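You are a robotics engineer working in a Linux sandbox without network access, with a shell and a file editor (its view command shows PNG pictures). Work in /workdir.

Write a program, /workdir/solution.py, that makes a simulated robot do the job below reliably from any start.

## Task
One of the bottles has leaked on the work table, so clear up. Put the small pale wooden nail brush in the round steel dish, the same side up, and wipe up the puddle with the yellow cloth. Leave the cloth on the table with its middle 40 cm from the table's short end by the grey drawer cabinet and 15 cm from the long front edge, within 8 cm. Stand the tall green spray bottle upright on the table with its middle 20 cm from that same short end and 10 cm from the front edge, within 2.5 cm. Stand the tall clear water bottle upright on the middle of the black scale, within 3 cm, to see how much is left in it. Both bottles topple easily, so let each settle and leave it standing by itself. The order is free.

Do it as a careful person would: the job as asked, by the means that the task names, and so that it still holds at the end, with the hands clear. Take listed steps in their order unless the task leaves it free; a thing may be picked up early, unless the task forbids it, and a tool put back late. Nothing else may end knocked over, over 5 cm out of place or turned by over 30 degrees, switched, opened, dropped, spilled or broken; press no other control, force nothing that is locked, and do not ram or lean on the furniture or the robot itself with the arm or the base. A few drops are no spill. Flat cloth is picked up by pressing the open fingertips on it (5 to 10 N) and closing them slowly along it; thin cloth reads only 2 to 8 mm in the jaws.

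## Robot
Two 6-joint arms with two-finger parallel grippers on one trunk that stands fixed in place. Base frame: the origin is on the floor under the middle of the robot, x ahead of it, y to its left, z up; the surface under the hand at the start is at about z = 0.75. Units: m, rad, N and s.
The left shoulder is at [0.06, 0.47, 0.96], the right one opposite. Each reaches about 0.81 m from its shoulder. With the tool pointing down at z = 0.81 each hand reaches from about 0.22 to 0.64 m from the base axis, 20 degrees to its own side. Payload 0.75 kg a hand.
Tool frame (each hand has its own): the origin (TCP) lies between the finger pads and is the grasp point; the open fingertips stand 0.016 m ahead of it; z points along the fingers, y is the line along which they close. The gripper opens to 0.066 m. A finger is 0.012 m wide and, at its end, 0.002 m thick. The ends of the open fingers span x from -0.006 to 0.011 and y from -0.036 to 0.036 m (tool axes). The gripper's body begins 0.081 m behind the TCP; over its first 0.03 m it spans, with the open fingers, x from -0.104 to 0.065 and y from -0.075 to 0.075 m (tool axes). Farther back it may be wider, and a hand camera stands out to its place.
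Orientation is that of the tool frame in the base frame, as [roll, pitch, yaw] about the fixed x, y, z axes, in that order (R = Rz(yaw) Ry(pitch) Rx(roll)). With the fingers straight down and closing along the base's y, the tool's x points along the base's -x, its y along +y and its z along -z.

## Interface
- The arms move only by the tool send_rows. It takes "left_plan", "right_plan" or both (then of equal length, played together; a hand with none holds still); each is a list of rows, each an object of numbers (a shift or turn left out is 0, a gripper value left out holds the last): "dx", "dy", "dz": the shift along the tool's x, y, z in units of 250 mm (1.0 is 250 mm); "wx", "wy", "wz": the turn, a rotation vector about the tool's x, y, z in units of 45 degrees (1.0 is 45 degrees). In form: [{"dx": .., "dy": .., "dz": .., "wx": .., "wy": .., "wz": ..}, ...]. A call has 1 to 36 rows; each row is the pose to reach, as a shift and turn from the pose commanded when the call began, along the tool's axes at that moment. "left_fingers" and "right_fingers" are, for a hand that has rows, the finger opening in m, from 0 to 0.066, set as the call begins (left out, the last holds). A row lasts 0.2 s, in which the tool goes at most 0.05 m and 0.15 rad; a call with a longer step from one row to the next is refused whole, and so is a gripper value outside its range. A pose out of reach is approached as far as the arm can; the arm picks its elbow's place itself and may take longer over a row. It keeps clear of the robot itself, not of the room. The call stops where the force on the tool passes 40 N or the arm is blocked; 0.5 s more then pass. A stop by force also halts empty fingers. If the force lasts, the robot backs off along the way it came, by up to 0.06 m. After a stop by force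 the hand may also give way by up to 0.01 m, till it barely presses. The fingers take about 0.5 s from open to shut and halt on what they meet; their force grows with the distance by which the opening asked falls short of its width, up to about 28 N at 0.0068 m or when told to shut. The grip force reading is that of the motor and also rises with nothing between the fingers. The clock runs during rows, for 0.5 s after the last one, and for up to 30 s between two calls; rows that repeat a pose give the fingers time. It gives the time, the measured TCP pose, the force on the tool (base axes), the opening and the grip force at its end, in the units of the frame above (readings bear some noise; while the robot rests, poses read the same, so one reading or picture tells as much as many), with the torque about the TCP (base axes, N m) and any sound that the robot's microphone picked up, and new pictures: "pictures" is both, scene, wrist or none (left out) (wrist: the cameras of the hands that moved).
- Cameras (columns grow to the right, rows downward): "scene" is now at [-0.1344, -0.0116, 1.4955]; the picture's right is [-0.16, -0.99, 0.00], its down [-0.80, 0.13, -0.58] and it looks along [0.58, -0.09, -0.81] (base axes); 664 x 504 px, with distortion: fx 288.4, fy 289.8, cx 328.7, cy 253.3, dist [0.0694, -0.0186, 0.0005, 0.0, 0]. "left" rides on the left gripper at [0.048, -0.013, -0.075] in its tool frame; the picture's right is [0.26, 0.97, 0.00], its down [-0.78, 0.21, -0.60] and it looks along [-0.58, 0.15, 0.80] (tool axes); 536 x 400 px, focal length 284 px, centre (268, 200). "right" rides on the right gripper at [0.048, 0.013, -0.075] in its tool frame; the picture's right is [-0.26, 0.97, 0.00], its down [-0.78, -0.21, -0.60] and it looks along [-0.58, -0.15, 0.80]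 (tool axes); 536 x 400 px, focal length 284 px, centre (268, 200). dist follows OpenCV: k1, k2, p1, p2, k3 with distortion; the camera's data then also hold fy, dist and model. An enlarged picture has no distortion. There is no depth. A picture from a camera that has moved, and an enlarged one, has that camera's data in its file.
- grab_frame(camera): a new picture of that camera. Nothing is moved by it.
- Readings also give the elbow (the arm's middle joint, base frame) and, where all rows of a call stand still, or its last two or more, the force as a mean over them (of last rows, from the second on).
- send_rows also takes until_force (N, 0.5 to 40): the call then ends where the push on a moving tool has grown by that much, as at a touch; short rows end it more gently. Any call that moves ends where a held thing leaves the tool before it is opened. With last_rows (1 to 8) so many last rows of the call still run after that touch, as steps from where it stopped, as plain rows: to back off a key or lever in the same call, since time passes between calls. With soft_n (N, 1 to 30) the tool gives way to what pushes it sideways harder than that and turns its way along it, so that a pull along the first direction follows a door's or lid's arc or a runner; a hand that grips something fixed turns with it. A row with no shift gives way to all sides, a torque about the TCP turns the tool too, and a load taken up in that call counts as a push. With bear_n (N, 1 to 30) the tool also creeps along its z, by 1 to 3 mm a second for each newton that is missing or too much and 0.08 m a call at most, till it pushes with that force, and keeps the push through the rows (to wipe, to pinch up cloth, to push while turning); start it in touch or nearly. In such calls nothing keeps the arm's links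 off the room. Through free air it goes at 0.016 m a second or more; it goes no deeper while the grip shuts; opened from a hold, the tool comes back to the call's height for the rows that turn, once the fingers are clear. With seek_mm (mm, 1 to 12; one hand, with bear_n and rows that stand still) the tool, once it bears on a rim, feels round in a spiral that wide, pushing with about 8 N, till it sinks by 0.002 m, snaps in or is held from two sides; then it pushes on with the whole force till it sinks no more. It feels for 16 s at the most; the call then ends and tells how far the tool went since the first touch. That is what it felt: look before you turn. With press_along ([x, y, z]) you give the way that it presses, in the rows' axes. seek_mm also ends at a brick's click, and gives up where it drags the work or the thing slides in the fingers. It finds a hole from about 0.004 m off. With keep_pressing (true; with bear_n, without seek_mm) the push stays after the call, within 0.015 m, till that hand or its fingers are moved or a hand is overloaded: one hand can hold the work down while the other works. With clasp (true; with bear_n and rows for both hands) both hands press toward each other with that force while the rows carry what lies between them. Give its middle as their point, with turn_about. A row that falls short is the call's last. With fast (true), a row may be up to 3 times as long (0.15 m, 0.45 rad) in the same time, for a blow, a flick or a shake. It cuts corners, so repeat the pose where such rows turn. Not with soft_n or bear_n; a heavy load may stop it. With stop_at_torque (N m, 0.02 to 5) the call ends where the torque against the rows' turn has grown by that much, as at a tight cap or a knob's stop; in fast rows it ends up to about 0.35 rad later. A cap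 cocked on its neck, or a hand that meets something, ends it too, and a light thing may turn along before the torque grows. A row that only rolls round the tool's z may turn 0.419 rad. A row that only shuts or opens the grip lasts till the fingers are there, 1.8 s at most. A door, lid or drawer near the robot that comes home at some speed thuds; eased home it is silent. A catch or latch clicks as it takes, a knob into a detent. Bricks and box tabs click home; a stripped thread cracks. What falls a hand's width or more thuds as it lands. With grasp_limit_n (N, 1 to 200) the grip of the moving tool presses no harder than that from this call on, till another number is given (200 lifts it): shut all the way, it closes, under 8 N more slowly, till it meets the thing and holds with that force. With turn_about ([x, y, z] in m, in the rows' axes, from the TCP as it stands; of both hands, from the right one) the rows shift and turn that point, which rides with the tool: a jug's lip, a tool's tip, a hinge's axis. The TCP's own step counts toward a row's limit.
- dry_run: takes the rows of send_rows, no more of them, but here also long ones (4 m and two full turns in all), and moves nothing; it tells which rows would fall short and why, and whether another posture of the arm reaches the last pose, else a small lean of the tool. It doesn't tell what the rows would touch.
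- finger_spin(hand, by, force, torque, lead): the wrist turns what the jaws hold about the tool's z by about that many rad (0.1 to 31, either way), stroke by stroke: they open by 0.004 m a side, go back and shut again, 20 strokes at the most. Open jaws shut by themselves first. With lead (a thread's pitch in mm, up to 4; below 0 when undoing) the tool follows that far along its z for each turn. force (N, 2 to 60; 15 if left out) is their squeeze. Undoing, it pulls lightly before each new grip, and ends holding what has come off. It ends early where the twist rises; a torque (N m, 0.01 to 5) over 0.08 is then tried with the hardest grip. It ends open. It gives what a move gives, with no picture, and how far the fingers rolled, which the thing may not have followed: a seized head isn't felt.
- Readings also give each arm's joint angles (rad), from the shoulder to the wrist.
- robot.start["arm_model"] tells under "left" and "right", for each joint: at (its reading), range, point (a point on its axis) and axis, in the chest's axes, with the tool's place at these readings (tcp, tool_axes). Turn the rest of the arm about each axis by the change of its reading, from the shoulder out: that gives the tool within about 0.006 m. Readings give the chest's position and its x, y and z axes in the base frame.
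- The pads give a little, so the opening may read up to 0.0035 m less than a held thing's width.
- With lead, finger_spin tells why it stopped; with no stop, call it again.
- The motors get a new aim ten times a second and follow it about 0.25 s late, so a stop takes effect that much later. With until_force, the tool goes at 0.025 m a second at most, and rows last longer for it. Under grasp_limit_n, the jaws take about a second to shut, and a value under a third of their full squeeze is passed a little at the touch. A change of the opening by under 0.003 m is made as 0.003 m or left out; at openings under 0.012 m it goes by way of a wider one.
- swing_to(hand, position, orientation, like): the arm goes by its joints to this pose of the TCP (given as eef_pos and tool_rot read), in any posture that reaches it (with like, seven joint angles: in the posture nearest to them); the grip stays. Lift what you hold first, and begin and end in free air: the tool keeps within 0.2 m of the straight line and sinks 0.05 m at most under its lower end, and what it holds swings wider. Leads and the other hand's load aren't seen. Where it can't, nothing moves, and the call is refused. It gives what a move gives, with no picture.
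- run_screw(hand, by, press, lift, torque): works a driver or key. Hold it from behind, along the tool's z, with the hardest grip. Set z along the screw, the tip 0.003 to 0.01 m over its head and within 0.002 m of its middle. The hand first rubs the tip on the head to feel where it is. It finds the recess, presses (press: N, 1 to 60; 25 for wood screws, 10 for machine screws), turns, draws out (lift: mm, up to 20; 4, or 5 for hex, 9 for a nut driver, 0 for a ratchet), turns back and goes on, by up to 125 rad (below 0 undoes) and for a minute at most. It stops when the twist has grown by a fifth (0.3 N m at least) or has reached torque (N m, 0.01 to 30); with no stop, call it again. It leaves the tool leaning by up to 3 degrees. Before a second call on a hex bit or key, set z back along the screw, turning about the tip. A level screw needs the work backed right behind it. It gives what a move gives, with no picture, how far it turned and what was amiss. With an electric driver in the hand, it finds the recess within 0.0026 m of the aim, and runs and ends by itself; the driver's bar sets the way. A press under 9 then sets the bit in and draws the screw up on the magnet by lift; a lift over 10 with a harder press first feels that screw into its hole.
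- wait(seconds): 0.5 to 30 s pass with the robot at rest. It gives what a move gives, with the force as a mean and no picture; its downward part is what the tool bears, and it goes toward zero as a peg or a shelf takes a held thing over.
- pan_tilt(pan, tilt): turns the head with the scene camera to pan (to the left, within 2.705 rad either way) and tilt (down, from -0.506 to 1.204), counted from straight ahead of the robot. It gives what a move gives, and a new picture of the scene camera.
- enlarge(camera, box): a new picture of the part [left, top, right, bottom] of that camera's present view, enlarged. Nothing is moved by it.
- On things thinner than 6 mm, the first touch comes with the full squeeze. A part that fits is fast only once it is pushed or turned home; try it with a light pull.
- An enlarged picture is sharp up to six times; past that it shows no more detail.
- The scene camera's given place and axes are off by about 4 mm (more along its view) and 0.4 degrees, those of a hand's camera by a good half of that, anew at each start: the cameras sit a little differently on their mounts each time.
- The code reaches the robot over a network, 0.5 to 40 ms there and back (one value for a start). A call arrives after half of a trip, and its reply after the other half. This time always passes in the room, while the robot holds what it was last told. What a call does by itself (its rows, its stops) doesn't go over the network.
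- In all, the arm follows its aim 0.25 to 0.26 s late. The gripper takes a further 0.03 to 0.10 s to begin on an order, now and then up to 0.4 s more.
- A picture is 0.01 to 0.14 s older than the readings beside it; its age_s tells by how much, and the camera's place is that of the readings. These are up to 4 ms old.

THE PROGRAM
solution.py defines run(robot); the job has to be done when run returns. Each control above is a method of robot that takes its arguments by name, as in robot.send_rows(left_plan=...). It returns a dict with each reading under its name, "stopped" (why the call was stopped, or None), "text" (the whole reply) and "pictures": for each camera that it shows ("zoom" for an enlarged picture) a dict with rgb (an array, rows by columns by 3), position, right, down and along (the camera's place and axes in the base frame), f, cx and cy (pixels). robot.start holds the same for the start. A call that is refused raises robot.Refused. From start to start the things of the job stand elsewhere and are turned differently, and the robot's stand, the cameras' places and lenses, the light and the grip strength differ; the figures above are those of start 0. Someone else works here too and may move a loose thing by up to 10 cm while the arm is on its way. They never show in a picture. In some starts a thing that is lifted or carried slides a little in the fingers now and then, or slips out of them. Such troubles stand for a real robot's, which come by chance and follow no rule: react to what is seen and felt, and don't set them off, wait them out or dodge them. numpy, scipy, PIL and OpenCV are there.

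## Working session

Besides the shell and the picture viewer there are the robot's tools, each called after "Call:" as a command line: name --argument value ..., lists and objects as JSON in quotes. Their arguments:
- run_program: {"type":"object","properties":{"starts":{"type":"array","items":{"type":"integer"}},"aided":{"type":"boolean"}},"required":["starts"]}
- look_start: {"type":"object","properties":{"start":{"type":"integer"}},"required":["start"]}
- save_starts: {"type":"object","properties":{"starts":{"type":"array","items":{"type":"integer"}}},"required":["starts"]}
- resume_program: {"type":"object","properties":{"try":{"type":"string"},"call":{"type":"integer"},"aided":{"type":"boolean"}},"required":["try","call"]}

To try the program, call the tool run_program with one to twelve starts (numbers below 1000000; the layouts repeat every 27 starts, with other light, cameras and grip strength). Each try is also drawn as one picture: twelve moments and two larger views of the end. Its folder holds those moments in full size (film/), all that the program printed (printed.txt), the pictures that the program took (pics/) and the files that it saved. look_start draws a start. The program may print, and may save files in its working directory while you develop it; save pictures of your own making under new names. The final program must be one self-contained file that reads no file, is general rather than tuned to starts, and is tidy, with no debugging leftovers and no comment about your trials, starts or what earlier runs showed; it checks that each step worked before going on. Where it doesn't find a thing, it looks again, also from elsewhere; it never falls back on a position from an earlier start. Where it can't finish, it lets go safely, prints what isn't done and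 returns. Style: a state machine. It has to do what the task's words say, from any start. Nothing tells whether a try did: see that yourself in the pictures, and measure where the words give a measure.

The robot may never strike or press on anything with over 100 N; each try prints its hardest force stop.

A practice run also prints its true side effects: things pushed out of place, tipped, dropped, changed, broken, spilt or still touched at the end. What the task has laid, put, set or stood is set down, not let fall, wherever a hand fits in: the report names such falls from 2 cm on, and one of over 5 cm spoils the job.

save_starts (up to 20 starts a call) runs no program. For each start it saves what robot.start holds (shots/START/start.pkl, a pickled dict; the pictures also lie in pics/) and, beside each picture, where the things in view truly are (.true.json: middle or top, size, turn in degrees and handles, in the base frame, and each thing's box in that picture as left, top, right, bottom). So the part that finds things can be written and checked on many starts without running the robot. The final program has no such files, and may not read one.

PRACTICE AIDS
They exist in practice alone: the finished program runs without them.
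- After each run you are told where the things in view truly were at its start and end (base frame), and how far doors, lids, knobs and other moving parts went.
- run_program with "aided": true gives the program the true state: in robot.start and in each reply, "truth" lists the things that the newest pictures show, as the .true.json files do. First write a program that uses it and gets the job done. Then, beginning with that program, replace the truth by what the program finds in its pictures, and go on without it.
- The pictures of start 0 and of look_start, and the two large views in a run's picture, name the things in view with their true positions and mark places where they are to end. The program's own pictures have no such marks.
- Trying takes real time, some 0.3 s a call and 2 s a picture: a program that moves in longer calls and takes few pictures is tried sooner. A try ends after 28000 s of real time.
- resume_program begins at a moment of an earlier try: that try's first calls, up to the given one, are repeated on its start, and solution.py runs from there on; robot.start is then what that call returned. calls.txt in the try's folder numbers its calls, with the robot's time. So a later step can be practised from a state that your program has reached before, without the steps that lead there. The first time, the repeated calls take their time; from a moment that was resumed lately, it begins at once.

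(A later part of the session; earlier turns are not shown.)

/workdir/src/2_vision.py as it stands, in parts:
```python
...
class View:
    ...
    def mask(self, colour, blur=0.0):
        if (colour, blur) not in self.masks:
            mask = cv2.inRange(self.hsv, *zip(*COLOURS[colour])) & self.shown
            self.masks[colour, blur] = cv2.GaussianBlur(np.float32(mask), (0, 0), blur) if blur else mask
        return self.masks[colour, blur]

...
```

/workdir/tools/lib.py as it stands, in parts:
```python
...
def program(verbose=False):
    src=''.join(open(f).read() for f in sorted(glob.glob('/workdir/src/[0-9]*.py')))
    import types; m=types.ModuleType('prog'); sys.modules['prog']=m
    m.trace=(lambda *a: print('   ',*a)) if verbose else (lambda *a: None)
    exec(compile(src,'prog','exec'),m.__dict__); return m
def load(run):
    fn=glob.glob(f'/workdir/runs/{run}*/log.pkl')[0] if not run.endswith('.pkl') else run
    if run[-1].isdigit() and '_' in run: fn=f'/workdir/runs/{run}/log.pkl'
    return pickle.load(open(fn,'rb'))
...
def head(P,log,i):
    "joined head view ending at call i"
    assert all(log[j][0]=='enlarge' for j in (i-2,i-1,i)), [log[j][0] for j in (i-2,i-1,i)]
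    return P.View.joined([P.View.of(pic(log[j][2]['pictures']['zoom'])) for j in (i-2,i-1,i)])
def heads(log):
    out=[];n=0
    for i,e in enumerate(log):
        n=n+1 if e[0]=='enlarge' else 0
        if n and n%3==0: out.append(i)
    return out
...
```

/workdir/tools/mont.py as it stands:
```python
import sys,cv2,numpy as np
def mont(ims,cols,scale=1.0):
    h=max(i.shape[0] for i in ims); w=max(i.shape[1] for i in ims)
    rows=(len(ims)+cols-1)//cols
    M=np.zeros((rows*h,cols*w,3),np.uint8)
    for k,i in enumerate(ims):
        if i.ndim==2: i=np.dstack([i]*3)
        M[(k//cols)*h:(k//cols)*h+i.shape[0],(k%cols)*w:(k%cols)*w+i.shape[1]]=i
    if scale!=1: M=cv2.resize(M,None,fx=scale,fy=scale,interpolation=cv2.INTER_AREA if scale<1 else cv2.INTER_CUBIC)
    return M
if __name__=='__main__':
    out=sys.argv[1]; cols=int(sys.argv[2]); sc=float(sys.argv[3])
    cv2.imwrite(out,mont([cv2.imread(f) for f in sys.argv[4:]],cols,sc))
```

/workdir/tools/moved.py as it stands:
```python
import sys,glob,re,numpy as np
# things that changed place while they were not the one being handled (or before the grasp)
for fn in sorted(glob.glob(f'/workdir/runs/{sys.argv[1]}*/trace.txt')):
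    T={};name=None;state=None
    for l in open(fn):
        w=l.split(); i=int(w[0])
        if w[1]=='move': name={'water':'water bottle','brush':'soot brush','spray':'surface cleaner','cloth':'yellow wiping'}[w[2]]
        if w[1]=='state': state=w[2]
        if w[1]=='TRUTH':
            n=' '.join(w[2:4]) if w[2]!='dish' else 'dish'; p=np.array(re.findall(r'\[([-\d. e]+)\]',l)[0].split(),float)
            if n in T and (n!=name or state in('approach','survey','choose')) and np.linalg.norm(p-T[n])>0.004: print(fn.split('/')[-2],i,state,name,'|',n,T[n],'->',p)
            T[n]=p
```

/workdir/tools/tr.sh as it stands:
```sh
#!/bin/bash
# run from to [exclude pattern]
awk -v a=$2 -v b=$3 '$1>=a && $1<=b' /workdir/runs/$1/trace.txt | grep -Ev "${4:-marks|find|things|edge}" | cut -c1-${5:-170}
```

Call:
run_program --starts '[23,24,200,202,203,204,207,209]' --aided true

```text
start 23: the program ran to its end; ended at 243 s after 264 calls; force stops 0; side effects: none; picture: runs/015_start23/film.png
truly, at the start (base frame, m): soot brush middle [0.428, 0.252, 0.767], turned -12.0 degrees; dish top [0.669, 0.41, 0.764], turned 98.0 degrees; yellow wiping cloth middle [0.648, 0.178, 0.751], its own corners [[0.559, 0.271, 0.751], [0.554, 0.094, 0.752], [0.731, 0.087, 0.751], [0.737, 0.264, 0.751]], 100% lying open; work table front strip top [0.4, -0.09, 0.75], turned -90.0 degrees; surface cleaner middle [0.494, 0.084, 0.862], turned 0.0 degrees; water bottle middle [0.44, -0.13, 0.856], turned -90.0 degrees; kitchen scale pan top [0.428, -0.29, 0.768], turned -90.0 degrees; lid middle [0.44, -0.13, 0.96], turned -90.0 degrees; surface cleaner trigger middle [0.463, 0.084, 0.93], turned to -0.0 degrees (shut 0.0, open 20.0); kitchen scale middle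 [0.41, -0.29, 0.759], turned -90.0 degrees; aluminium block middle [0.572, -0.025, 0.76], turned -101.0 degrees; steel tag middle [0.577, -0.117, 0.755], turned -99.0 degrees; kitchen scale tare button middle [0.324, -0.345, 0.769], slid to -0.0 (shut 0.0, open 0.002); aluminium block middle [0.584, 0.043, 0.76], turned -63.0 degrees; brass disc middle [0.627, -0.107, 0.755], turned -90.0 degrees; steel tag middle [0.577, -0.249, 0.755], turned -73.0 degrees
truly, at the end (base frame, m): soot brush middle [0.665, 0.412, 0.781], turned -11.0 degrees; dish top [0.669, 0.41, 0.764], turned 98.0 degrees; yellow wiping cloth middle [0.45, 0.087, 0.761], its own corners [[0.432, 0.146, 0.77], [0.44, 0.056, 0.758], [0.486, 0.079, 0.755], [0.449, 0.11, 0.751]], 24% lying open; work table front strip top [0.4, -0.09, 0.75], turned -90.0 degrees; surface cleaner middle [0.379, 0.27, 0.862], turned 0.0 degrees; water bottle middle [0.423, -0.292, 0.874], turned -90.0 degrees; lid middle [0.423, -0.292, 0.978], turned -90.0 degrees; surface cleaner trigger middle [0.349, 0.27, 0.93], turned to -0.0 degrees (shut 0.0, open 20.0); tray side clamp middle [0.441, -0.685, 0.976], slid to 0.0 (shut 0.0, open 0.064); kitchen scale tare button middle [0.324, -0.345, 0.769], slid to -0.0 (shut 0.0, open 0.002); kitchen scale middle [0.41, -0.29, 0.759], turned -90.0 degrees
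truly, parts that move: surface cleaner trigger turns from 0 (shut) to 20 (open) degrees: -0 at the start, -0 to -0 on the way, -0 at the end; kitchen scale tare button slides from 0 (shut) to 2 (open) mm: -0 at the start, -0 to -0 on the way, -0 at the end; tray side clamp slides from 0 (shut) to 64 (open) mm: 0 at the start, 0 to 0 on the way, 0 at the end; bath start button slides from 0 (shut) to 2 (open) mm: -0 at the start, -0 to -0 on the way, -0 at the end; bath lid turns from 0 (shut) to 100 (open) degrees: -0 at the start, -0 to -0 on the way, -0 at the end; top drawer slides from 0 (shut) to 315 (open) mm: 0 at the start, 0 to 0 on the way, 0 at the end
264 The job is done.

start 24: the program ran to its end; ended at 309 s after 338 calls; force stops 0; side effects: none; picture: runs/015_start24/film.png
truly, at the start (base frame, m): soot brush middle [0.52, 0.074, 0.767], turned 99.0 degrees; dish top [0.696, 0.408, 0.764], turned 11.0 degrees; yellow wiping cloth middle [0.648, 0.178, 0.751], its own corners [[0.559, 0.271, 0.751], [0.554, 0.094, 0.752], [0.731, 0.087, 0.751], [0.737, 0.264, 0.751]], 100% lying open; work table front strip top [0.4, -0.09, 0.75], turned -90.0 degrees; surface cleaner middle [0.419, -0.057, 0.862], turned 0.0 degrees; water bottle middle [0.44, -0.13, 0.856], turned -90.0 degrees; kitchen scale pan top [0.428, -0.29, 0.768], turned -90.0 degrees; surface cleaner trigger middle [0.389, -0.057, 0.93], turned to -0.0 degrees (shut 0.0, open 20.0); lid middle [0.44, -0.13, 0.96], turned -90.0 degrees; kitchen scale middle [0.41, -0.29, 0.759], turned -90.0 degrees; kitchen scale tare button middle [0.324, -0.345, 0.769], slid to -0.0 (shut 0.0, open 0.002); aluminium block middle [0.572, -0.025, 0.76], turned -101.0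 degrees; steel tag middle [0.577, -0.117, 0.755], turned -99.0 degrees; aluminium block middle [0.584, 0.043, 0.76], turned -63.0 degrees; steel tag middle [0.577, -0.249, 0.755], turned -73.0 degrees; brass disc middle [0.627, -0.107, 0.755], turned -90.0 degrees
truly, at the end (base frame, m): soot brush middle [0.698, 0.422, 0.781], turned -158.0 degrees; dish top [0.696, 0.408, 0.764], turned 11.0 degrees; yellow wiping cloth middle [0.416, 0.048, 0.759], its own corners [[0.354, 0.118, 0.751], [0.392, 0.031, 0.751], [0.513, 0.074, 0.751], [0.383, 0.053, 0.752]], 34% lying open; work table front strip top [0.4, -0.09, 0.75], turned -90.0 degrees; surface cleaner middle [0.374, 0.272, 0.862], turned 102.0 degrees; water bottle middle [0.419, -0.292, 0.874], turned -107.0 degrees; lid middle [0.419, -0.292, 0.978], turned -107.0 degrees; surface cleaner trigger middle [0.381, 0.242, 0.93], turned to -0.0 degrees (shut 0.0, open 20.0); tray side clamp middle [0.44, -0.685, 0.976], slid to 0.0 (shut 0.0, open 0.064); kitchen scale tare button middle [0.324, -0.345, 0.769], slid to -0.0 (shut 0.0, open 0.002); kitchen scale middle [0.41, -0.29, 0.759], turned -90.0 degrees
truly, parts that move: surface cleaner trigger turns from 0 (shut) to 20 (open) degrees: -0 at the start, -0 to -0 on the way, -0 at the end; kitchen scale tare button slides from 0 (shut) to 2 (open) mm: -0 at the start, -0 to -0 on the way, -0 at the end; tray side clamp slides from 0 (shut) to 64 (open) mm: 0 at the start, 0 to 0 on the way, 0 at the end; bath start button slides from 0 (shut) to 2 (open) mm: -0 at the start, -0 to -0 on the way, -0 at the end; bath lid turns from 0 (shut) to 100 (open) degrees: -0 at the start, -0 to -0 on the way, -0 at the end; top drawer slides from 0 (shut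) to 315 (open) mm: 0 at the start, 0 to 0 on the way, 0 at the end
338 The job is done.

start 200: the program ran to its end; ended at 304 s after 320 calls; force stops 0; side effects: none; picture: runs/015_start200/film.png
truly, at the start (base frame, m): soot brush middle [0.343, 0.275, 0.767], turned -169.0 degrees; dish top [0.483, 0.389, 0.764], turned -93.0 degrees; yellow wiping cloth middle [0.598, 0.178, 0.751], its own corners [[0.509, 0.271, 0.751], [0.504, 0.094, 0.752], [0.681, 0.087, 0.751], [0.687, 0.264, 0.751]], 100% lying open; work table front strip top [0.35, -0.09, 0.75], turned -90.0 degrees; surface cleaner middle [0.341, -0.03, 0.862], turned 0.0 degrees; water bottle middle [0.39, -0.13, 0.856], turned -90.0 degrees; kitchen scale pan top [0.378, -0.29, 0.768], turned -90.0 degrees; lid middle [0.39, -0.13, 0.96], turned -90.0 degrees; surface cleaner trigger middle [0.311, -0.03, 0.93], turned to -0.0 degrees (shut 0.0, open 20.0); steel parts dish middle [0.483, 0.389, 0.771], turned -93.0 degrees; kitchen scale middle [0.36, -0.29, 0.759], turned -90.0 degrees; steel tag middle [0.527, -0.117, 0.755], turned -99.0 degrees; aluminium block middle [0.522, -0.025, 0.76], turned -101.0 degrees; steel tag middle [0.527, -0.183, 0.755], turned -84.0 degrees; kitchen scale tare button middle [0.274, -0.345, 0.769], slid to -0.0 (shut 0.0, open 0.002); aluminium block middle [0.534, 0.043, 0.76], turned -63.0 degrees
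truly, at the end (base frame, m): soot brush middle [0.486, 0.384, 0.781], turned -169.0 degrees; dish top [0.483, 0.389, 0.764], turned -93.0 degrees; yellow wiping cloth middle [0.357, 0.086, 0.761], its own corners [[0.375, 0.028, 0.751], [0.348, 0.118, 0.753], [0.396, 0.07, 0.76], [0.309, 0.08, 0.751]], 26% lying open; work table front strip top [0.35, -0.09, 0.75], turned -90.0 degrees; surface cleaner middle [0.32, 0.275, 0.862], turned 2.0 degrees; water bottle middle [0.368, -0.294, 0.874], turned -90.0 degrees; lid middle [0.368, -0.294, 0.978], turned -90.0 degrees; surface cleaner trigger middle [0.29, 0.274, 0.93], turned to -0.0 degrees (shut 0.0, open 20.0); tray side clamp middle [0.39, -0.685, 0.976], slid to 0.0 (shut 0.0, open 0.064); kitchen scale tare button middle [0.274, -0.345, 0.769], slid to -0.0 (shut 0.0, open 0.002); steel parts dish middle [0.483, 0.389, 0.771], turned -93.0 degrees; kitchen scale middle [0.36, -0.29, 0.759], turned -90.0 degrees
truly, parts that move: surface cleaner trigger turns from 0 (shut) to 20 (open) degrees: -0 at the start, -0 to -0 on the way, -0 at the end; kitchen scale tare button slides from 0 (shut) to 2 (open) mm: -0 at the start, -0 to -0 on the way, -0 at the end; tray side clamp slides from 0 (shut) to 64 (open) mm: 0 at the start, 0 to 0 on the way, 0 at the end; bath start button slides from 0 (shut) to 2 (open) mm: -0 at the start, -0 to -0 on the way, -0 at the end; bath lid turns from 0 (shut) to 100 (open) degrees: -0 at the start, -0 to -0 on the way, -0 at the end
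223 carry: the spray bottle has slid in the fingers
320 The job is done.

start 202: the program ran to its end; ended at 304 s after 333 calls; force stops 0; side effects: none; picture: runs/015_start202/film.png
truly, at the start (base frame, m): soot brush middle [0.493, 0.151, 0.767], turned 132.0 degrees; dish top [0.545, 0.401, 0.764], turned -89.0 degrees; yellow wiping cloth middle [0.648, 0.228, 0.751], its own corners [[0.559, 0.321, 0.751], [0.554, 0.144, 0.752], [0.731, 0.137, 0.751], [0.737, 0.314, 0.751]], 100% lying open; work table front strip top [0.4, -0.04, 0.75], turned -90.0 degrees; surface cleaner middle [0.481, 0.041, 0.862], turned 0.0 degrees; water bottle middle [0.44, -0.08, 0.856], turned -90.0 degrees; kitchen scale pan top [0.428, -0.24, 0.768], turned -90.0 degrees; lid middle [0.44, -0.08, 0.96], turned -90.0 degrees; surface cleaner trigger middle [0.45, 0.041, 0.93], turned to -0.0 degrees (shut 0.0, open 20.0); kitchen scale middle [0.41, -0.24, 0.759], turned -90.0 degrees; aluminium block middle [0.572, 0.025, 0.76], turned -101.0 degrees; steel tag middle [0.577, -0.067, 0.755], turned -99.0 degrees; steel tag middle [0.577, -0.133, 0.755], turned -84.0 degrees; kitchen scale tare button middle [0.324, -0.295, 0.769], slid to -0.0 (shut 0.0, open 0.002); aluminium block middle [0.584, 0.093, 0.76], turned -63.0 degrees; brass disc middle [0.627, -0.057, 0.755], turned -90.0 degrees
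truly, at the end (base frame, m): soot brush middle [0.543, 0.4, 0.781], turned 113.0 degrees; dish top [0.545, 0.401, 0.764], turned -89.0 degrees; yellow wiping cloth middle [0.439, 0.145, 0.76], its own corners [[0.444, 0.2, 0.752], [0.391, 0.141, 0.769], [0.409, 0.146, 0.757], [0.47, 0.13, 0.754]], 27% lying open; work table front strip top [0.4, -0.04, 0.75], turned -90.0 degrees; surface cleaner middle [0.378, 0.318, 0.862], turned -2.0 degrees; water bottle middle [0.424, -0.246, 0.874], turned -91.0 degrees; kitchen scale pan top [0.428, -0.24, 0.768], turned -90.0 degrees; surface cleaner trigger middle [0.347, 0.319, 0.93], turned to -0.0 degrees (shut 0.0, open 20.0); lid middle [0.424, -0.246, 0.978], turned -91.0 degrees; tray side clamp middle [0.441, -0.635, 0.976], slid to 0.0 (shut 0.0, open 0.064); kitchen scale tare button middle [0.324, -0.295, 0.769], slid to -0.0 (shut 0.0, open 0.002); steel parts dish middle [0.545, 0.401, 0.771], turned -89.0 degrees; kitchen scale middle [0.41, -0.24, 0.759], turned -90.0 degrees
truly, parts that move: surface cleaner trigger turns from 0 (shut) to 20 (open) degrees: -0 at the start, -0 to -0 on the way, -0 at the end; kitchen scale tare button slides from 0 (shut) to 2 (open) mm: -0 at the start, -0 to -0 on the way, -0 at the end; tray side clamp slides from 0 (shut) to 64 (open) mm: 0 at the start, 0 to 0 on the way, 0 at the end; laptop tray turns from 0 (shut) to 40 (open) degrees: -0 at the start, -0 to -0 on the way, -0 at the end; bath start button slides from 0 (shut) to 2 (open) mm: -0 at the start, -0 to -0 on the way, -0 at the end; bath lid turns from 0 (shut) to 100 (open) degrees: -0 at the start, -0 to -0 on the way, -0 at the end
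187 approach: the brush is no longer where it was
333 The job is done.

start 203: the program ran to its end; ended at 992 s after 734 calls; force stops 1, the hardest at 40 N; side effects: none; picture: runs/015_start203/film.png
truly, at the start (base frame, m): soot brush middle [0.462, 0.277, 0.767], turned -154.0 degrees; dish top [0.629, 0.429, 0.764], turned 59.0 degrees; yellow wiping cloth middle [0.648, 0.228, 0.751], its own corners [[0.559, 0.321, 0.751], [0.554, 0.144, 0.752], [0.731, 0.137, 0.751], [0.737, 0.314, 0.751]], 100% lying open; work table front strip top [0.4, -0.04, 0.75], turned -90.0 degrees; surface cleaner middle [0.421, 0.011, 0.862], turned 0.0 degrees; water bottle middle [0.44, -0.08, 0.856], turned -90.0 degrees; kitchen scale pan top [0.428, -0.24, 0.768], turned -90.0 degrees; lid middle [0.44, -0.08, 0.96], turned -90.0 degrees; surface cleaner trigger middle [0.39, 0.011, 0.93], turned to -0.0 degrees (shut 0.0, open 20.0); kitchen scale middle [0.41, -0.24, 0.759], turned -90.0 degrees; kitchen scale tare button middle [0.324, -0.295, 0.769], slid to -0.0 (shut 0.0, open 0.002); steel tag middle [0.577, -0.067, 0.755], turned -99.0 degrees; aluminium block middle [0.572, 0.025, 0.76], turned -101.0 degrees; steel tag middle [0.577, -0.133, 0.755], turned -84.0 degrees; steel tag middle [0.577, -0.199, 0.755], turned -73.0 degrees; brass disc middle [0.627, -0.057, 0.755], turned -90.0 degrees
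truly, at the end (base frame, m): soot brush middle [0.618, 0.427, 0.781], turned -154.0 degrees; dish top [0.629, 0.429, 0.764], turned 59.0 degrees; yellow wiping cloth middle [0.648, 0.228, 0.751], its own corners [[0.559, 0.321, 0.751], [0.554, 0.144, 0.752], [0.731, 0.137, 0.751], [0.737, 0.314, 0.751]], 100% lying open; work table front strip top [0.4, -0.04, 0.75], turned -90.0 degrees; surface cleaner middle [0.367, 0.418, 0.862], turned 9.0 degrees; water bottle middle [0.413, 0.057, 0.856], turned -88.0 degrees; kitchen scale pan top [0.428, -0.24, 0.768], turned -90.0 degrees; surface cleaner trigger middle [0.337, 0.413, 0.93], turned to -0.0 degrees (shut 0.0, open 20.0); tray side clamp middle [0.44, -0.635, 0.976], slid to 0.0 (shut 0.0, open 0.064); kitchen scale tare button middle [0.324, -0.295, 0.769], slid to -0.0 (shut 0.0, open 0.002); kitchen scale middle [0.41, -0.24, 0.759], turned -90.0 degrees; lid middle [0.413, 0.057, 0.96], turned -88.0 degrees
truly, parts that move: surface cleaner trigger turns from 0 (shut) to 20 (open) degrees: -0 at the start, -0 to -0 on the way, -0 at the end; kitchen scale tare button slides from 0 (shut) to 2 (open) mm: -0 at the start, -0 to -0 on the way, -0 at the end; laptop tray turns from 0 (shut) to 40 (open) degrees: -0 at the start, -0 to -0 on the way, -0 at the end; tray side clamp slides from 0 (shut) to 64 (open) mm: 0 at the start, 0 to 0 on the way, 0 at the end; bath start button slides from 0 (shut) to 2 (open) mm: -0 at the start, -0 to -0 on the way, -0 at the end; bath lid turns from 0 (shut) to 100 (open) degrees: -0 at the start, -0 to -0 on the way, -0 at the end
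379 carry: the right arm was stopped: stopped in row 3 (right hand): the force on the tool passed its limit at 40 N (the readings are from after the stop); the commanded pose is now the measured one
548 set_down: the left hand finds nothing to bear on
605 approach: the spray bottle is no longer where it was
634 approach: the spray bottle is no longer where it was
660 approach: the spray bottle is no longer where it was
688 approach: the spray bottle is no longer where it was
714 approach: the spray bottle is no longer where it was
734 Not done: the spray bottle is not in its place; the water bottle is not in its place; the cloth is not in its place; the puddle is not wiped up.

start 204: the program ran to its end; ended at 304 s after 330 calls; force stops 0; side effects: none; picture: runs/015_start204/film.png
truly, at the start (base frame, m): soot brush middle [0.414, 0.188, 0.767], turned 39.0 degrees; dish top [0.625, 0.382, 0.764], turned -121.0 degrees; yellow wiping cloth middle [0.648, 0.178, 0.751], its own corners [[0.559, 0.271, 0.751], [0.554, 0.094, 0.752], [0.731, 0.087, 0.751], [0.737, 0.264, 0.751]], 100% lying open; work table front strip top [0.4, -0.09, 0.75], turned -90.0 degrees; surface cleaner middle [0.435, -0.046, 0.862], turned 0.0 degrees; water bottle middle [0.44, -0.13, 0.856], turned -90.0 degrees; kitchen scale pan top [0.428, -0.29, 0.768], turned -90.0 degrees; surface cleaner trigger middle [0.405, -0.046, 0.93], turned to -0.0 degrees (shut 0.0, open 20.0); lid middle [0.44, -0.13, 0.96], turned -90.0 degrees; aluminium block middle [0.572, -0.025, 0.76], turned -101.0 degrees; kitchen scale middle [0.41, -0.29, 0.759], turned -90.0 degrees; steel tag middle [0.577, -0.117, 0.755], turned -99.0 degrees; aluminium block middle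 [0.584, 0.043, 0.76], turned -63.0 degrees; steel tag middle [0.577, -0.183, 0.755], turned -84.0 degrees; kitchen scale tare button middle [0.324, -0.345, 0.769], slid to -0.0 (shut 0.0, open 0.002); brass disc middle [0.627, -0.107, 0.755], turned -90.0 degrees
truly, at the end (base frame, m): soot brush middle [0.626, 0.387, 0.781], turned 21.0 degrees; yellow wiping cloth middle [0.439, 0.086, 0.759], its own corners [[0.374, 0.149, 0.751], [0.383, 0.078, 0.751], [0.494, 0.071, 0.751], [0.412, 0.118, 0.752]], 29% lying open; work table front strip top [0.4, -0.09, 0.75], turned -90.0 degrees; surface cleaner middle [0.383, 0.26, 0.862], turned 16.0 degrees; water bottle middle [0.42, -0.292, 0.874], turned -107.0 degrees; lid middle [0.42, -0.292, 0.978], turned -107.0 degrees; surface cleaner trigger middle [0.354, 0.251, 0.93], turned to -0.0 degrees (shut 0.0, open 20.0); tray side clamp middle [0.44, -0.685, 0.976], slid to 0.0 (shut 0.0, open 0.064); kitchen scale tare button middle [0.324, -0.345, 0.769], slid to -0.0 (shut 0.0, open 0.002); kitchen scale middle [0.41, -0.29, 0.759], turned -90.0 degrees
truly, parts that move: surface cleaner trigger turns from 0 (shut) to 20 (open) degrees: -0 at the start, -0 to -0 on the way, -0 at the end; kitchen scale tare button slides from 0 (shut) to 2 (open) mm: -0 at the start, -0 to -0 on the way, -0 at the end; tray side clamp slides from 0 (shut) to 64 (open) mm: 0 at the start, 0 to 0 on the way, 0 at the end; bath start button slides from 0 (shut) to 2 (open) mm: -0 at the start, -0 to -0 on the way, -0 at the end; bath lid turns from 0 (shut) to 100 (open) degrees: -0 at the start, -0 to -0 on the way, -0 at the end
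330 The job is done.

start 207: the program ran to its end; ended at 296 s after 306 calls; force stops 0; side effects: none; picture: runs/015_start207/film.png
truly, at the start (base frame, m): soot brush middle [0.396, 0.21, 0.767], turned -160.0 degrees; dish top [0.5, 0.388, 0.764], turned -46.0 degrees; yellow wiping cloth middle [0.598, 0.178, 0.751], its own corners [[0.509, 0.271, 0.751], [0.504, 0.094, 0.752], [0.681, 0.087, 0.751], [0.687, 0.264, 0.751]], 100% lying open; work table front strip top [0.35, -0.09, 0.75], turned -90.0 degrees; surface cleaner middle [0.406, 0.113, 0.862], turned 0.0 degrees; water bottle middle [0.39, -0.13, 0.856], turned -90.0 degrees; kitchen scale pan top [0.378, -0.29, 0.768], turned -90.0 degrees; lid middle [0.39, -0.13, 0.96], turned -90.0 degrees; surface cleaner trigger middle [0.375, 0.113, 0.93], turned to -0.0 degrees (shut 0.0, open 20.0); steel parts dish middle [0.5, 0.388, 0.771], turned -46.0 degrees; aluminium block middle [0.522, -0.025, 0.76], turned -101.0 degrees; steel tag middle [0.527, -0.117, 0.755], turned -99.0 degrees; aluminium block middle [0.534, 0.043, 0.76], turned -63.0 degrees; kitchen scale middle [0.36, -0.29, 0.759], turned -90.0 degrees; steel tag middle [0.527, -0.183, 0.755], turned -84.0 degrees; brass disc middle [0.577, -0.107, 0.755], turned -90.0 degrees
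truly, at the end (base frame, m): soot brush middle [0.505, 0.387, 0.781], turned 131.0 degrees; yellow wiping cloth middle [0.367, 0.066, 0.762], its own corners [[0.282, 0.085, 0.751], [0.355, 0.01, 0.752], [0.424, 0.033, 0.756], [0.355, 0.107, 0.751]], 42% lying open; work table front strip top [0.35, -0.09, 0.75], turned -90.0 degrees; surface cleaner middle [0.325, 0.267, 0.862], turned -32.0 degrees; water bottle middle [0.372, -0.29, 0.874], turned -90.0 degrees; lid middle [0.372, -0.29, 0.978], turned -90.0 degrees; surface cleaner trigger middle [0.299, 0.283, 0.93], turned to -0.0 degrees (shut 0.0, open 20.0); tray side clamp middle [0.39, -0.685, 0.976], slid to 0.0 (shut 0.0, open 0.064); kitchen scale tare button middle [0.274, -0.345, 0.769], slid to -0.0 (shut 0.0, open 0.002); steel parts dish middle [0.5, 0.388, 0.771], turned -46.0 degrees; kitchen scale middle [0.36, -0.29, 0.759], turned -90.0 degrees
truly, parts that move: surface cleaner trigger turns from 0 (shut) to 20 (open) degrees: -0 at the start, -0 to -0 on the way, -0 at the end; tray side clamp slides from 0 (shut) to 64 (open) mm: 0 at the start, 0 to 0 on the way, 0 at the end; kitchen scale tare button slides from 0 (shut) to 2 (open) mm: -0 at the start, -0 to -0 on the way, -0 at the end; bath start button slides from 0 (shut) to 2 (open) mm: -0 at the start, -0 to -0 on the way, -0 at the end; bath lid turns from 0 (shut) to 100 (open) degrees: -0 at the start, -0 to -0 on the way, -0 at the end
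306 The job is done.

start 209: the program ran to its end; ended at 263 s after 297 calls; force stops 0; side effects: none; picture: runs/015_start209/film.png
truly, at the start (base frame, m): soot brush middle [0.292, 0.228, 0.767], turned 172.0 degrees; dish top [0.59, 0.443, 0.764], turned -44.0 degrees; yellow wiping cloth middle [0.598, 0.228, 0.751], its own corners [[0.509, 0.321, 0.751], [0.504, 0.144, 0.752], [0.681, 0.137, 0.751], [0.687, 0.314, 0.751]], 100% lying open; work table front strip top [0.35, -0.04, 0.75], turned -90.0 degrees; surface cleaner middle [0.414, 0.057, 0.862], turned 0.0 degrees; water bottle middle [0.39, -0.08, 0.856], turned -90.0 degrees; kitchen scale pan top [0.378, -0.24, 0.768], turned -90.0 degrees; lid middle [0.39, -0.08, 0.96], turned -90.0 degrees; surface cleaner trigger middle [0.383, 0.057, 0.93], turned to -0.0 degrees (shut 0.0, open 20.0); aluminium block middle [0.522, 0.025, 0.76], turned -101.0 degrees; steel tag middle [0.527, -0.067, 0.755], turned -99.0 degrees; kitchen scale middle [0.36, -0.24, 0.759], turned -90.0 degrees; steel tag middle [0.527, -0.133, 0.755], turned -84.0 degrees; aluminium block middle [0.534, 0.093, 0.76], turned -63.0 degrees; brass disc middle [0.577, -0.057, 0.755], turned -90.0 degrees; steel tag middle [0.527, -0.199, 0.755], turned -73.0 degrees
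truly, at the end (base frame, m): soot brush middle [0.592, 0.445, 0.781], turned 172.0 degrees; dish top [0.59, 0.443, 0.764], turned -44.0 degrees; yellow wiping cloth middle [0.359, 0.123, 0.759], its own corners [[0.293, 0.164, 0.751], [0.346, 0.062, 0.751], [0.417, 0.083, 0.751], [0.366, 0.178, 0.752]], 45% lying open; work table front strip top [0.35, -0.04, 0.75], turned -90.0 degrees; surface cleaner middle [0.325, 0.321, 0.862], turned 1.0 degrees; water bottle middle [0.37, -0.242, 0.874], turned -90.0 degrees; surface cleaner trigger middle [0.294, 0.321, 0.93], turned to -0.0 degrees (shut 0.0, open 20.0); lid middle [0.37, -0.242, 0.978], turned -90.0 degrees; tray side clamp middle [0.39, -0.635, 0.976], slid to 0.0 (shut 0.0, open 0.064); kitchen scale tare button middle [0.274, -0.295, 0.769], slid to -0.0 (shut 0.0, open 0.002); kitchen scale middle [0.36, -0.24, 0.759], turned -90.0 degrees; laptop tray middle [0.432, -0.838, 0.985], turned to -0.0 degrees (shut 0.0, open 40.0); steel parts dish middle [0.59, 0.443, 0.771], turned -44.0 degrees
truly, parts that move: surface cleaner trigger turns from 0 (shut) to 20 (open) degrees: -0 at the start, -0 to -0 on the way, -0 at the end; kitchen scale tare button slides from 0 (shut) to 2 (open) mm: -0 at the start, -0 to -0 on the way, -0 at the end; tray side clamp slides from 0 (shut) to 64 (open) mm: 0 at the start, 0 to 0 on the way, 0 at the end; laptop tray turns from 0 (shut) to 40 (open) degrees: -0 at the start, -0 to -0 on the way, -0 at the end; bath start button slides from 0 (shut) to 2 (open) mm: -0 at the start, -0 to -0 on the way, -0 at the end; bath lid turns from 0 (shut) to 100 (open) degrees: -0 at the start, -0 to -0 on the way, -0 at the end; top drawer slides from 0 (shut) to 315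 (open) mm: 0 at the start, 0 to 0 on the way, 0 at the end
297 The job is done.
```

```bash
cd /workdir; tools/tr.sh 015_start203 0 620 "marks|find|edge|uncovered| at |look|slide|TRUTH|things|state (survey|choose|approach|grasp|carry|set_down)|last" 150; python tools/slides.py 015; python tools/moved.py 015
```

```text
8 table Table(corner=array([0.268, 0.508, 0.75 ]), inward=0.0)
18 move spray bottle left [0.4279 0.0038 0.957 ] 0.040 0.550 [0.377  0.3084 0.957 ] 0.040 2 1.308
26 refit 0.766 [-2.5123  1.7537  0.    ] 0.098
30 refit 0.697 [-1.1085 -0.2925  0.    ] -1.106
102 down [-0.2593  1.6312 -2.946 ]
124 move water bottle right [ 0.4389 -0.0841  0.955 ] 1.047 0.550 [0.412 0.072 0.955] 1.047 2 0.988
131 refit 0.677 [0.8758 4.3656 0.    ] 0.000
134 refit 0.726 [-0.5378 -1.0235  0.    ] 0.000
181 down [ 0.9629  3.9541 -0.4963]
199 move spray bottle left [0.3753 0.3142 0.957 ] 0.181 0.000 [0.3729 0.4096 0.957 ] 0.181 2 0.055
206 refit 0.567 [ 0.9173 -0.8901  0.    ] -8.325
209 refit 0.715 [-3.5664 -1.2578  0.    ] 0.998
211 refit 0.675 [-2.1535 -0.268   0.    ] 0.924
245 down [-1.1601  0.1663  2.0456]
264 move brush left [0.4556 0.27   0.775 ] 0.464 0.000 [0.618 0.42  0.789] 0.464 2 0.369
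271 refit 0.957 [2.2708 2.2723 0.    ] 1.168
275 refit 0.959 [ 0.7286 -0.5632  0.    ] -0.020
329 down [ 0.1428  0.439  -5.8325]
351 move water bottle right [0.4096 0.0708 0.955 ] 1.047 0.550 [ 0.484 -0.096  0.955] 1.047 2 0.965
358 refit 0.639 [3.4133 6.1713 0.    ] 0.000
362 refit 0.665 [-3.4093 -5.3981  0.    ] 0.000
364 refit 0.666 [2.9734 2.9006 0.    ] 0.000
366 refit 0.669 [-0.0213  0.7585  0.    ] 0.000
379 state recover
402 move water bottle left [0.4029 0.0686 0.955 ] -0.524 0.150 [0.2371 0.6494 0.973 ] 0.076 3 0.333
409 refit 0.769 [0.3029 0.0154 0.    ] 0.000
413 refit 0.782 [-0.7118 -0.0013  0.    ] 0.000
548 state recover
593 move spray bottle left [0.3704 0.4104 0.957 ] 0.109 0.000 [0.377 0.309 0.957] 0.109 2 0.042
600 refit 0.525 [0.5953 2.4408 0.    ] 2.964
603 refit 0.760 [-2.4816 -4.2343  0.    ] 13.534
605 refit 0.582 [-0.0525 -0.6751  0.    ] 14.620
605 PRINT approach: the spray bottle is no longer where it was
605 state recover
200 28 water r 0.00 +1/-0/0/0 +0/-1/0/1 +2/-0/0/0 +3/-1/0/1 +4/-1/0/1 +3/-0/0/0 +3/-1/0/0 
200 92 soot  l 0.00 +0/-1/0/1 +0/-1/0/0 -2/-1/0/0 -2/-0/0/1 -2/-1/0/1 -3/-1/0/1 -3/-1/0/1 -3/-1/0/1 
200 162 surfa l 0.45 -4/0/0/1 *+0/-2/0/0 +1/-2/0/0 +3/-0/0/0 +4/-1/0/1 +6/5/4/1 +6/4/4/1 +6/4/4/1 +7/3/4/1 +7/4/4/1 +7/3/4/1 +8/3/7/1 -> recover
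200 251 surfa l 0.00 +1/1/0/1 +1/1/0/2 
202 28 water r 0.15 -0/-0/0/1 -3/-1/0/2 -2/-1/0/2 +1/-0/0/2 +4/-0/0/2 +2/-1/0/2 +3/-0/0/2 
202 92 surfa l 0.55 -0/1/0/1 -0/-0/0/1 +3/-0/0/1 +4/1/0/1 +6/-1/0/1 +6/-1/0/2 +5/-0/0/1 +5/0/0/1 +6/0/0/2 +6/-1/0/1 +8/-0/0/2 +3/-1/0/1 +8/-0/0/2 +3/-0/0/2 *+0/-0/0/1 
202 213 soot  l 0.00 -1/0/0/0 -0/-1/0/0 +1/0/0/0 +0/-0/0/0 +1/-4/-2/3 +2/-4/-2/3 +2/-4/-2/2 +2/-4/-2/3 +2/-4/-2/3 -0/-4/-2/3 +1/-4/-3/3 +1/-4/-2/3 -1/-4/-2/3 
203 36 surfa l 0.55 -4/3/0/1 -2/3/0/1 +1/-1/0/0 +2/-2/0/1 +3/-1/0/1 +5/0/0/0 +6/0/0/0 +6/-0/0/0 +7/0/0/1 +6/-1/0/0 +7/-1/0/1 +7/-2/0/1 
203 142 water r 0.55 +1/-1/0/0 +2/-1/0/0 +1/-1/0/0 +1/-1/0/0 +1/-0/0/0 +0/-1/0/0 -1/-1/0/0 
203 217 surfa l 0.00 -2/-1/0/1 -3/-2/0/2 +0/-2/0/1 -1/-2/0/1 +0/-2/0/1 
203 281 soot  l 0.00 -1/-1/0/0 -1/-0/0/0 -0/-1/0/0 -1/-1/0/0 -1/-1/0/0 -1/-1/0/0 -1/-1/0/0 -1/-1/0/0 -1/-1/0/0 
203 371 water r 0.55 +5/1/0/1 STOP -> recover
203 418 water l 0.15 +1/1/0/0 +1/0/0/0 +2/0/0/0 +4/1/0/1 +4/0/0/1 +5/1/0/1 +5/1/0/2 +5/-0/0/1 +5/0/0/1 +6/-0/0/2 +6/0/0/2 +6/0/-1/2 +6/-1/-1/2 +5/-1/0/2 +1/-1/-1/1 -2/-0/0/0 -1/-2/0/0 -0/-2/0/0 +0/-3/0/0 +0/-2/0/0 +0/-2/0/1 +1/-1/0/1 +1/-0/1/1 
204 24 water r 0.00 -3/0/0/0 -0/0/0/0 +0/-0/0/0 +1/-1/0/0 +2/-0/0/0 +3/-1/0/1 +3/0/0/1 
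204 88 soot  l 0.15 -0/1/0/1 +1/-1/0/1 -2/0/0/1 -2/1/0/0 -1/-0/0/1 +0/-0/0/0 +0/-0/0/0 +2/0/0/1 +0/0/0/0 +1/0/0/1 +1/-0/0/1 
204 174 surfa r 0.45 -4/-2/0/1 *+1/1/0/0 -1/-2/0/0 +1/-2/0/0 +1/-2/0/0 
204 228 surfa l 0.55 +1/-3/0/1 +1/0/0/0 +2/-1/0/1 +3/-1/0/1 +5/-1/0/1 +6/-1/0/1 +7/-1/0/1 +8/-1/0/1 +7/-1/0/2 +8/-1/0/2 
207 23 water r 0.00 -0/-2/0/1 +3/-2/0/1 +4/-1/0/1 +3/-1/0/2 +4/-1/1/1 +5/-1/1/1 +5/-1/0/2 
207 87 surfa l 0.30 +1/-2/0/1 +3/-0/0/1 +1/-1/0/0 +1/1/0/1 +1/0/0/1 
207 138 soot  l 0.00 -2/-0/0/1 +3/-0/0/1 +3/-0/0/2 -1/-0/0/1 -0/-1/0/1 -0/-1/0/1 -0/0/0/1 -0/0/0/1 
207 203 surfa l 0.30 -3/-3/0/0 -0/-3/0/0 +2/-3/0/1 +1/-2/0/0 +2/-2/0/0 +3/-2/0/1 +4/-2/0/1 +5/-2/0/1 +6/-2/0/1 +5/-1/0/1 
209 25 water r 0.00 +2/-1/0/1 +2/-3/0/0 +4/-4/0/1 +2/-2/0/1 +3/-2/0/1 +4/-2/0/1 +4/-2/0/1 
209 91 soot  l 0.00 +1/-0/0/0 -2/1/0/0 -2/0/0/1 -2/1/0/1 -3/1/0/1 -2/1/0/1 -2/1/0/1 -3/1/0/1 -1/1/0/1 -1/-1/0/0 -2/-0/0/1 -3/-0/0/1 -3/-0/0/0 -3/0/2/1 
209 189 surfa l 0.30 +1/-1/0/0 +6/-1/0/1 +3/-0/0/1 +3/-2/0/0 +5/-0/0/1 +5/-1/0/1 +6/-1/0/1 +8/-0/0/1 +7/-3/0/1 +7/-1/0/1 +7/-0/0/2 
23 25 water r 0.00 +1/-2/0/1 *+0/-2/0/0 +1/-2/0/1 +1/-0/0/1 +2/-1/0/0 +3/-1/0/0 +0/-1/0/1 
23 87 soot  l 0.30 -2/-0/0/0 -1/-0/0/0 -1/0/0/0 -0/0/0/0 -0/0/0/0 -1/0/0/1 +3/-0/0/1 +2/0/0/1 +1/0/0/1 +0/1/1/1 -1/0/1/1 
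23 167 surfa l 0.45 -3/-0/0/0 +1/-1/0/1 +3/-0/0/1 +4/-0/0/2 +5/1/0/1 +5/0/0/2 +6/1/0/1 +7/1/0/2 +8/-0/0/2 
24 28 water r 0.00 -3/-3/0/0 -3/-2/0/1 +1/-2/0/0 +1/-2/0/0 +2/-2/0/0 +2/-3/0/0 +4/-1/0/0 
24 91 soot  l 0.45 -2/-0/0/0 +1/-1/0/1 +1/0/0/1 +2/1/0/1 -0/1/0/0 -1/1/0/1 +0/1/0/1 -0/2/0/0 -1/2/0/0 +1/2/0/1 +1/3/0/0 -2/2/0/1 -1/3/0/1 -1/3/0/1 
24 190 surfa r 0.55 +0/-0/0/1 +2/-1/0/1 +1/-2/0/0 +0/-1/0/1 +2/-2/0/1 +2/-1/0/1 
24 247 surfa l 0.00 -1/-1/0/0 *+1/-1/0/0 +3/-1/0/0 +3/-1/0/0 +4/-1/0/0 +4/-2/0/0 +5/-1/0/1 +6/-1/0/0 
015_start202 186 approach soot brush | soot brush [0.493 0.151 0.767] -> [0.487 0.097 0.767]
```

```bash
cd /workdir && grep -E "find scale|find water|things|STOP" runs/015_start203/trace.txt | head -24 | cut -c1-260; python - <<'EOF'
import sys; sys.path.insert(0,'/workdir/tools')
from lib import *
P=program(); log=load('015_start203')
v=head(P,log,heads(log)[0])
m=np.dstack([v.mask('black')*255]*3)
cv2.imwrite('/workdir/v/a.png',np.vstack([v.rgb[150:,:,::-1],m[150:]]))
EOF
```

```text
6 find water bottle 0.493
6 find scale 0.531
6 find water bottle 0.493
8 find water bottle 0.211
8 find scale 0.630
8 find water bottle 0.211
11 find water bottle 0.000
11 find scale 0.576
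11 find water bottle 0.000
13 find water bottle 0.092
13 find scale 0.669
13 find water bottle 0.092
15 find water bottle 0.229
15 find scale 0.908
15 find water bottle 0.229
18 find water bottle 0.807
18 things {'dish': (array([0.618, 0.42 , 0.75 ]), 0.0), 'brush': (array([ 0.3611, -0.0792,  0.75  ]), 89.88438036017106), 'scale': (array([1.3256, 0.9147, 0.75  ]), 164.77810005032566), 'spray bottle': (array([0.4189, 0.0035, 0.75  ]), 2.2938441548871173), 'wa
110 find water bottle 0.477
110 find scale 0.529
110 find water bottle 0.477
112 find water bottle 0.317
112 find scale 0.776
112 find water bottle 0.317
114 find water bottle 0.268
```

View /workdir/v/a.png

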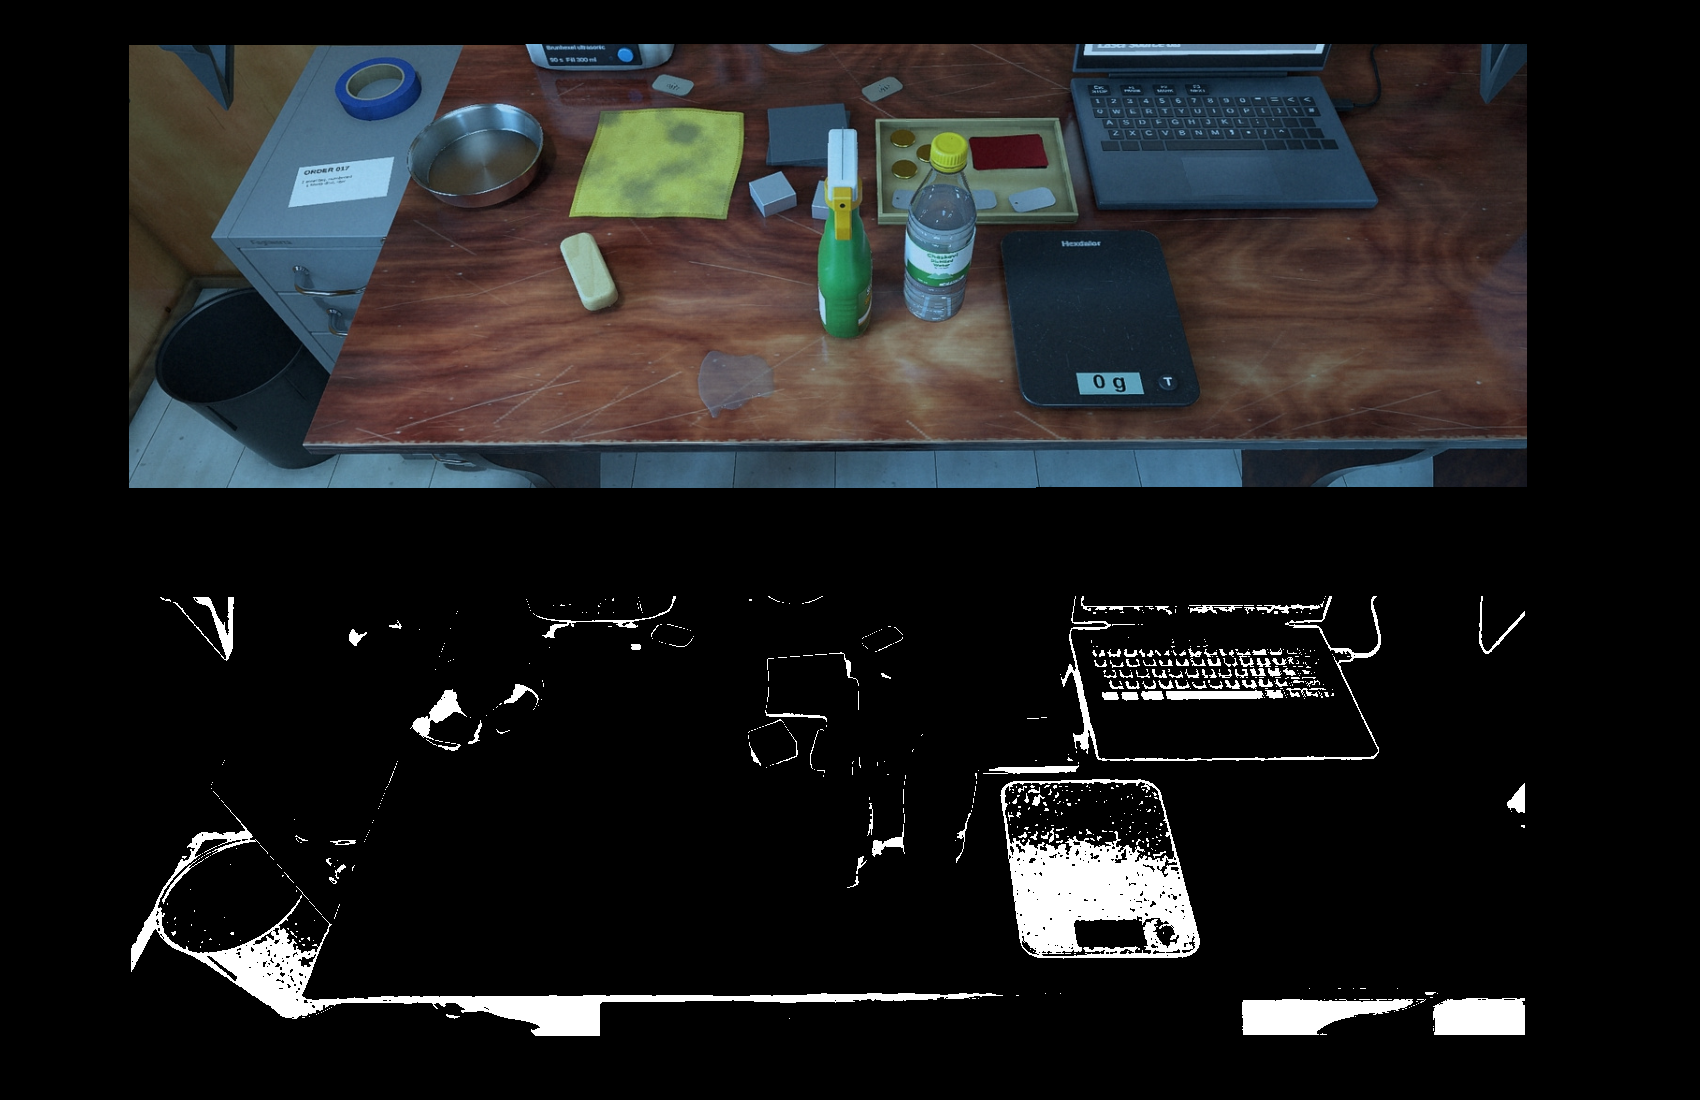

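Call:
save_starts --starts '[300,301,302,303,304,305,306,307,308,309,310,311,312,313,314,315,316,317,318,319]'

```text
shots/300: start.pkl, pics/000_scene.true.json, pics/000_right.true.json, pics/000_left.true.json
shots/301: start.pkl, pics/000_scene.true.json, pics/000_right.true.json, pics/000_left.true.json
shots/302: start.pkl, pics/000_scene.true.json, pics/000_right.true.json, pics/000_left.true.json
shots/303: start.pkl, pics/000_scene.true.json, pics/000_right.true.json, pics/000_left.true.json
shots/304: start.pkl, pics/000_scene.true.json, pics/000_right.true.json, pics/000_left.true.json
shots/305: start.pkl, pics/000_scene.true.json, pics/000_right.true.json, pics/000_left.true.json
shots/306: start.pkl, pics/000_scene.true.json, pics/000_right.true.json, pics/000_left.true.json
shots/307: start.pkl, pics/000_scene.true.json, pics/000_right.true.json, pics/000_left.true.json
shots/308: start.pkl, pics/000_scene.true.json, pics/000_right.true.json, pics/000_left.true.json
shots/309: start.pkl, pics/000_scene.true.json, pics/000_right.true.json, pics/000_left.true.json
shots/310: start.pkl, pics/000_scene.true.json, pics/000_right.true.json, pics/000_left.true.json
shots/311: start.pkl, pics/000_scene.true.json, pics/000_right.true.json, pics/000_left.true.json
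shots/312: start.pkl, pics/000_scene.true.json, pics/000_right.true.json, pics/000_left.true.json
shots/313: start.pkl, pics/000_scene.true.json, pics/000_right.true.json, pics/000_left.true.json
shots/314: start.pkl, pics/000_scene.true.json, pics/000_right.true.json, pics/000_left.true.json
shots/315: start.pkl, pics/000_scene.true.json, pics/000_right.true.json, pics/000_left.true.json
shots/316: start.pkl, pics/000_scene.true.json, pics/000_right.true.json, pics/000_left.true.json
shots/317: start.pkl, pics/000_scene.true.json, pics/000_right.true.json, pics/000_left.true.json
shots/318: start.pkl, pics/000_scene.true.json, pics/000_right.true.json, pics/000_left.true.json
shots/319: start.pkl, pics/000_scene.true.json, pics/000_right.true.json, pics/000_left.true.json
```

Call:
save_starts --starts '[320,321,322,323,324,325,326,327,328,329,330,331,332,333,334,335,336,337,338,339]'

```text
shots/320: start.pkl, pics/000_scene.true.json, pics/000_right.true.json, pics/000_left.true.json
shots/321: start.pkl, pics/000_scene.true.json, pics/000_right.true.json, pics/000_left.true.json
shots/322: start.pkl, pics/000_scene.true.json, pics/000_right.true.json, pics/000_left.true.json
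shots/323: start.pkl, pics/000_scene.true.json, pics/000_right.true.json, pics/000_left.true.json
shots/324: start.pkl, pics/000_scene.true.json, pics/000_right.true.json, pics/000_left.true.json
shots/325: start.pkl, pics/000_scene.true.json, pics/000_right.true.json, pics/000_left.true.json
shots/326: start.pkl, pics/000_scene.true.json, pics/000_right.true.json, pics/000_left.true.json
shots/327: start.pkl, pics/000_scene.true.json, pics/000_right.true.json, pics/000_left.true.json
shots/328: start.pkl, pics/000_scene.true.json, pics/000_right.true.json, pics/000_left.true.json
shots/329: start.pkl, pics/000_scene.true.json, pics/000_right.true.json, pics/000_left.true.json
shots/330: start.pkl, pics/000_scene.true.json, pics/000_right.true.json, pics/000_left.true.json
shots/331: start.pkl, pics/000_scene.true.json, pics/000_right.true.json, pics/000_left.true.json
shots/332: start.pkl, pics/000_scene.true.json, pics/000_right.true.json, pics/000_left.true.json
shots/333: start.pkl, pics/000_scene.true.json, pics/000_right.true.json, pics/000_left.true.json
shots/334: start.pkl, pics/000_scene.true.json, pics/000_right.true.json, pics/000_left.true.json
shots/335: start.pkl, pics/000_scene.true.json, pics/000_right.true.json, pics/000_left.true.json
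shots/336: start.pkl, pics/000_scene.true.json, pics/000_right.true.json, pics/000_left.true.json
shots/337: start.pkl, pics/000_scene.true.json, pics/000_right.true.json, pics/000_left.true.json
shots/338: start.pkl, pics/000_scene.true.json, pics/000_right.true.json, pics/000_left.true.json
shots/339: start.pkl, pics/000_scene.true.json, pics/000_right.true.json, pics/000_left.true.json
```

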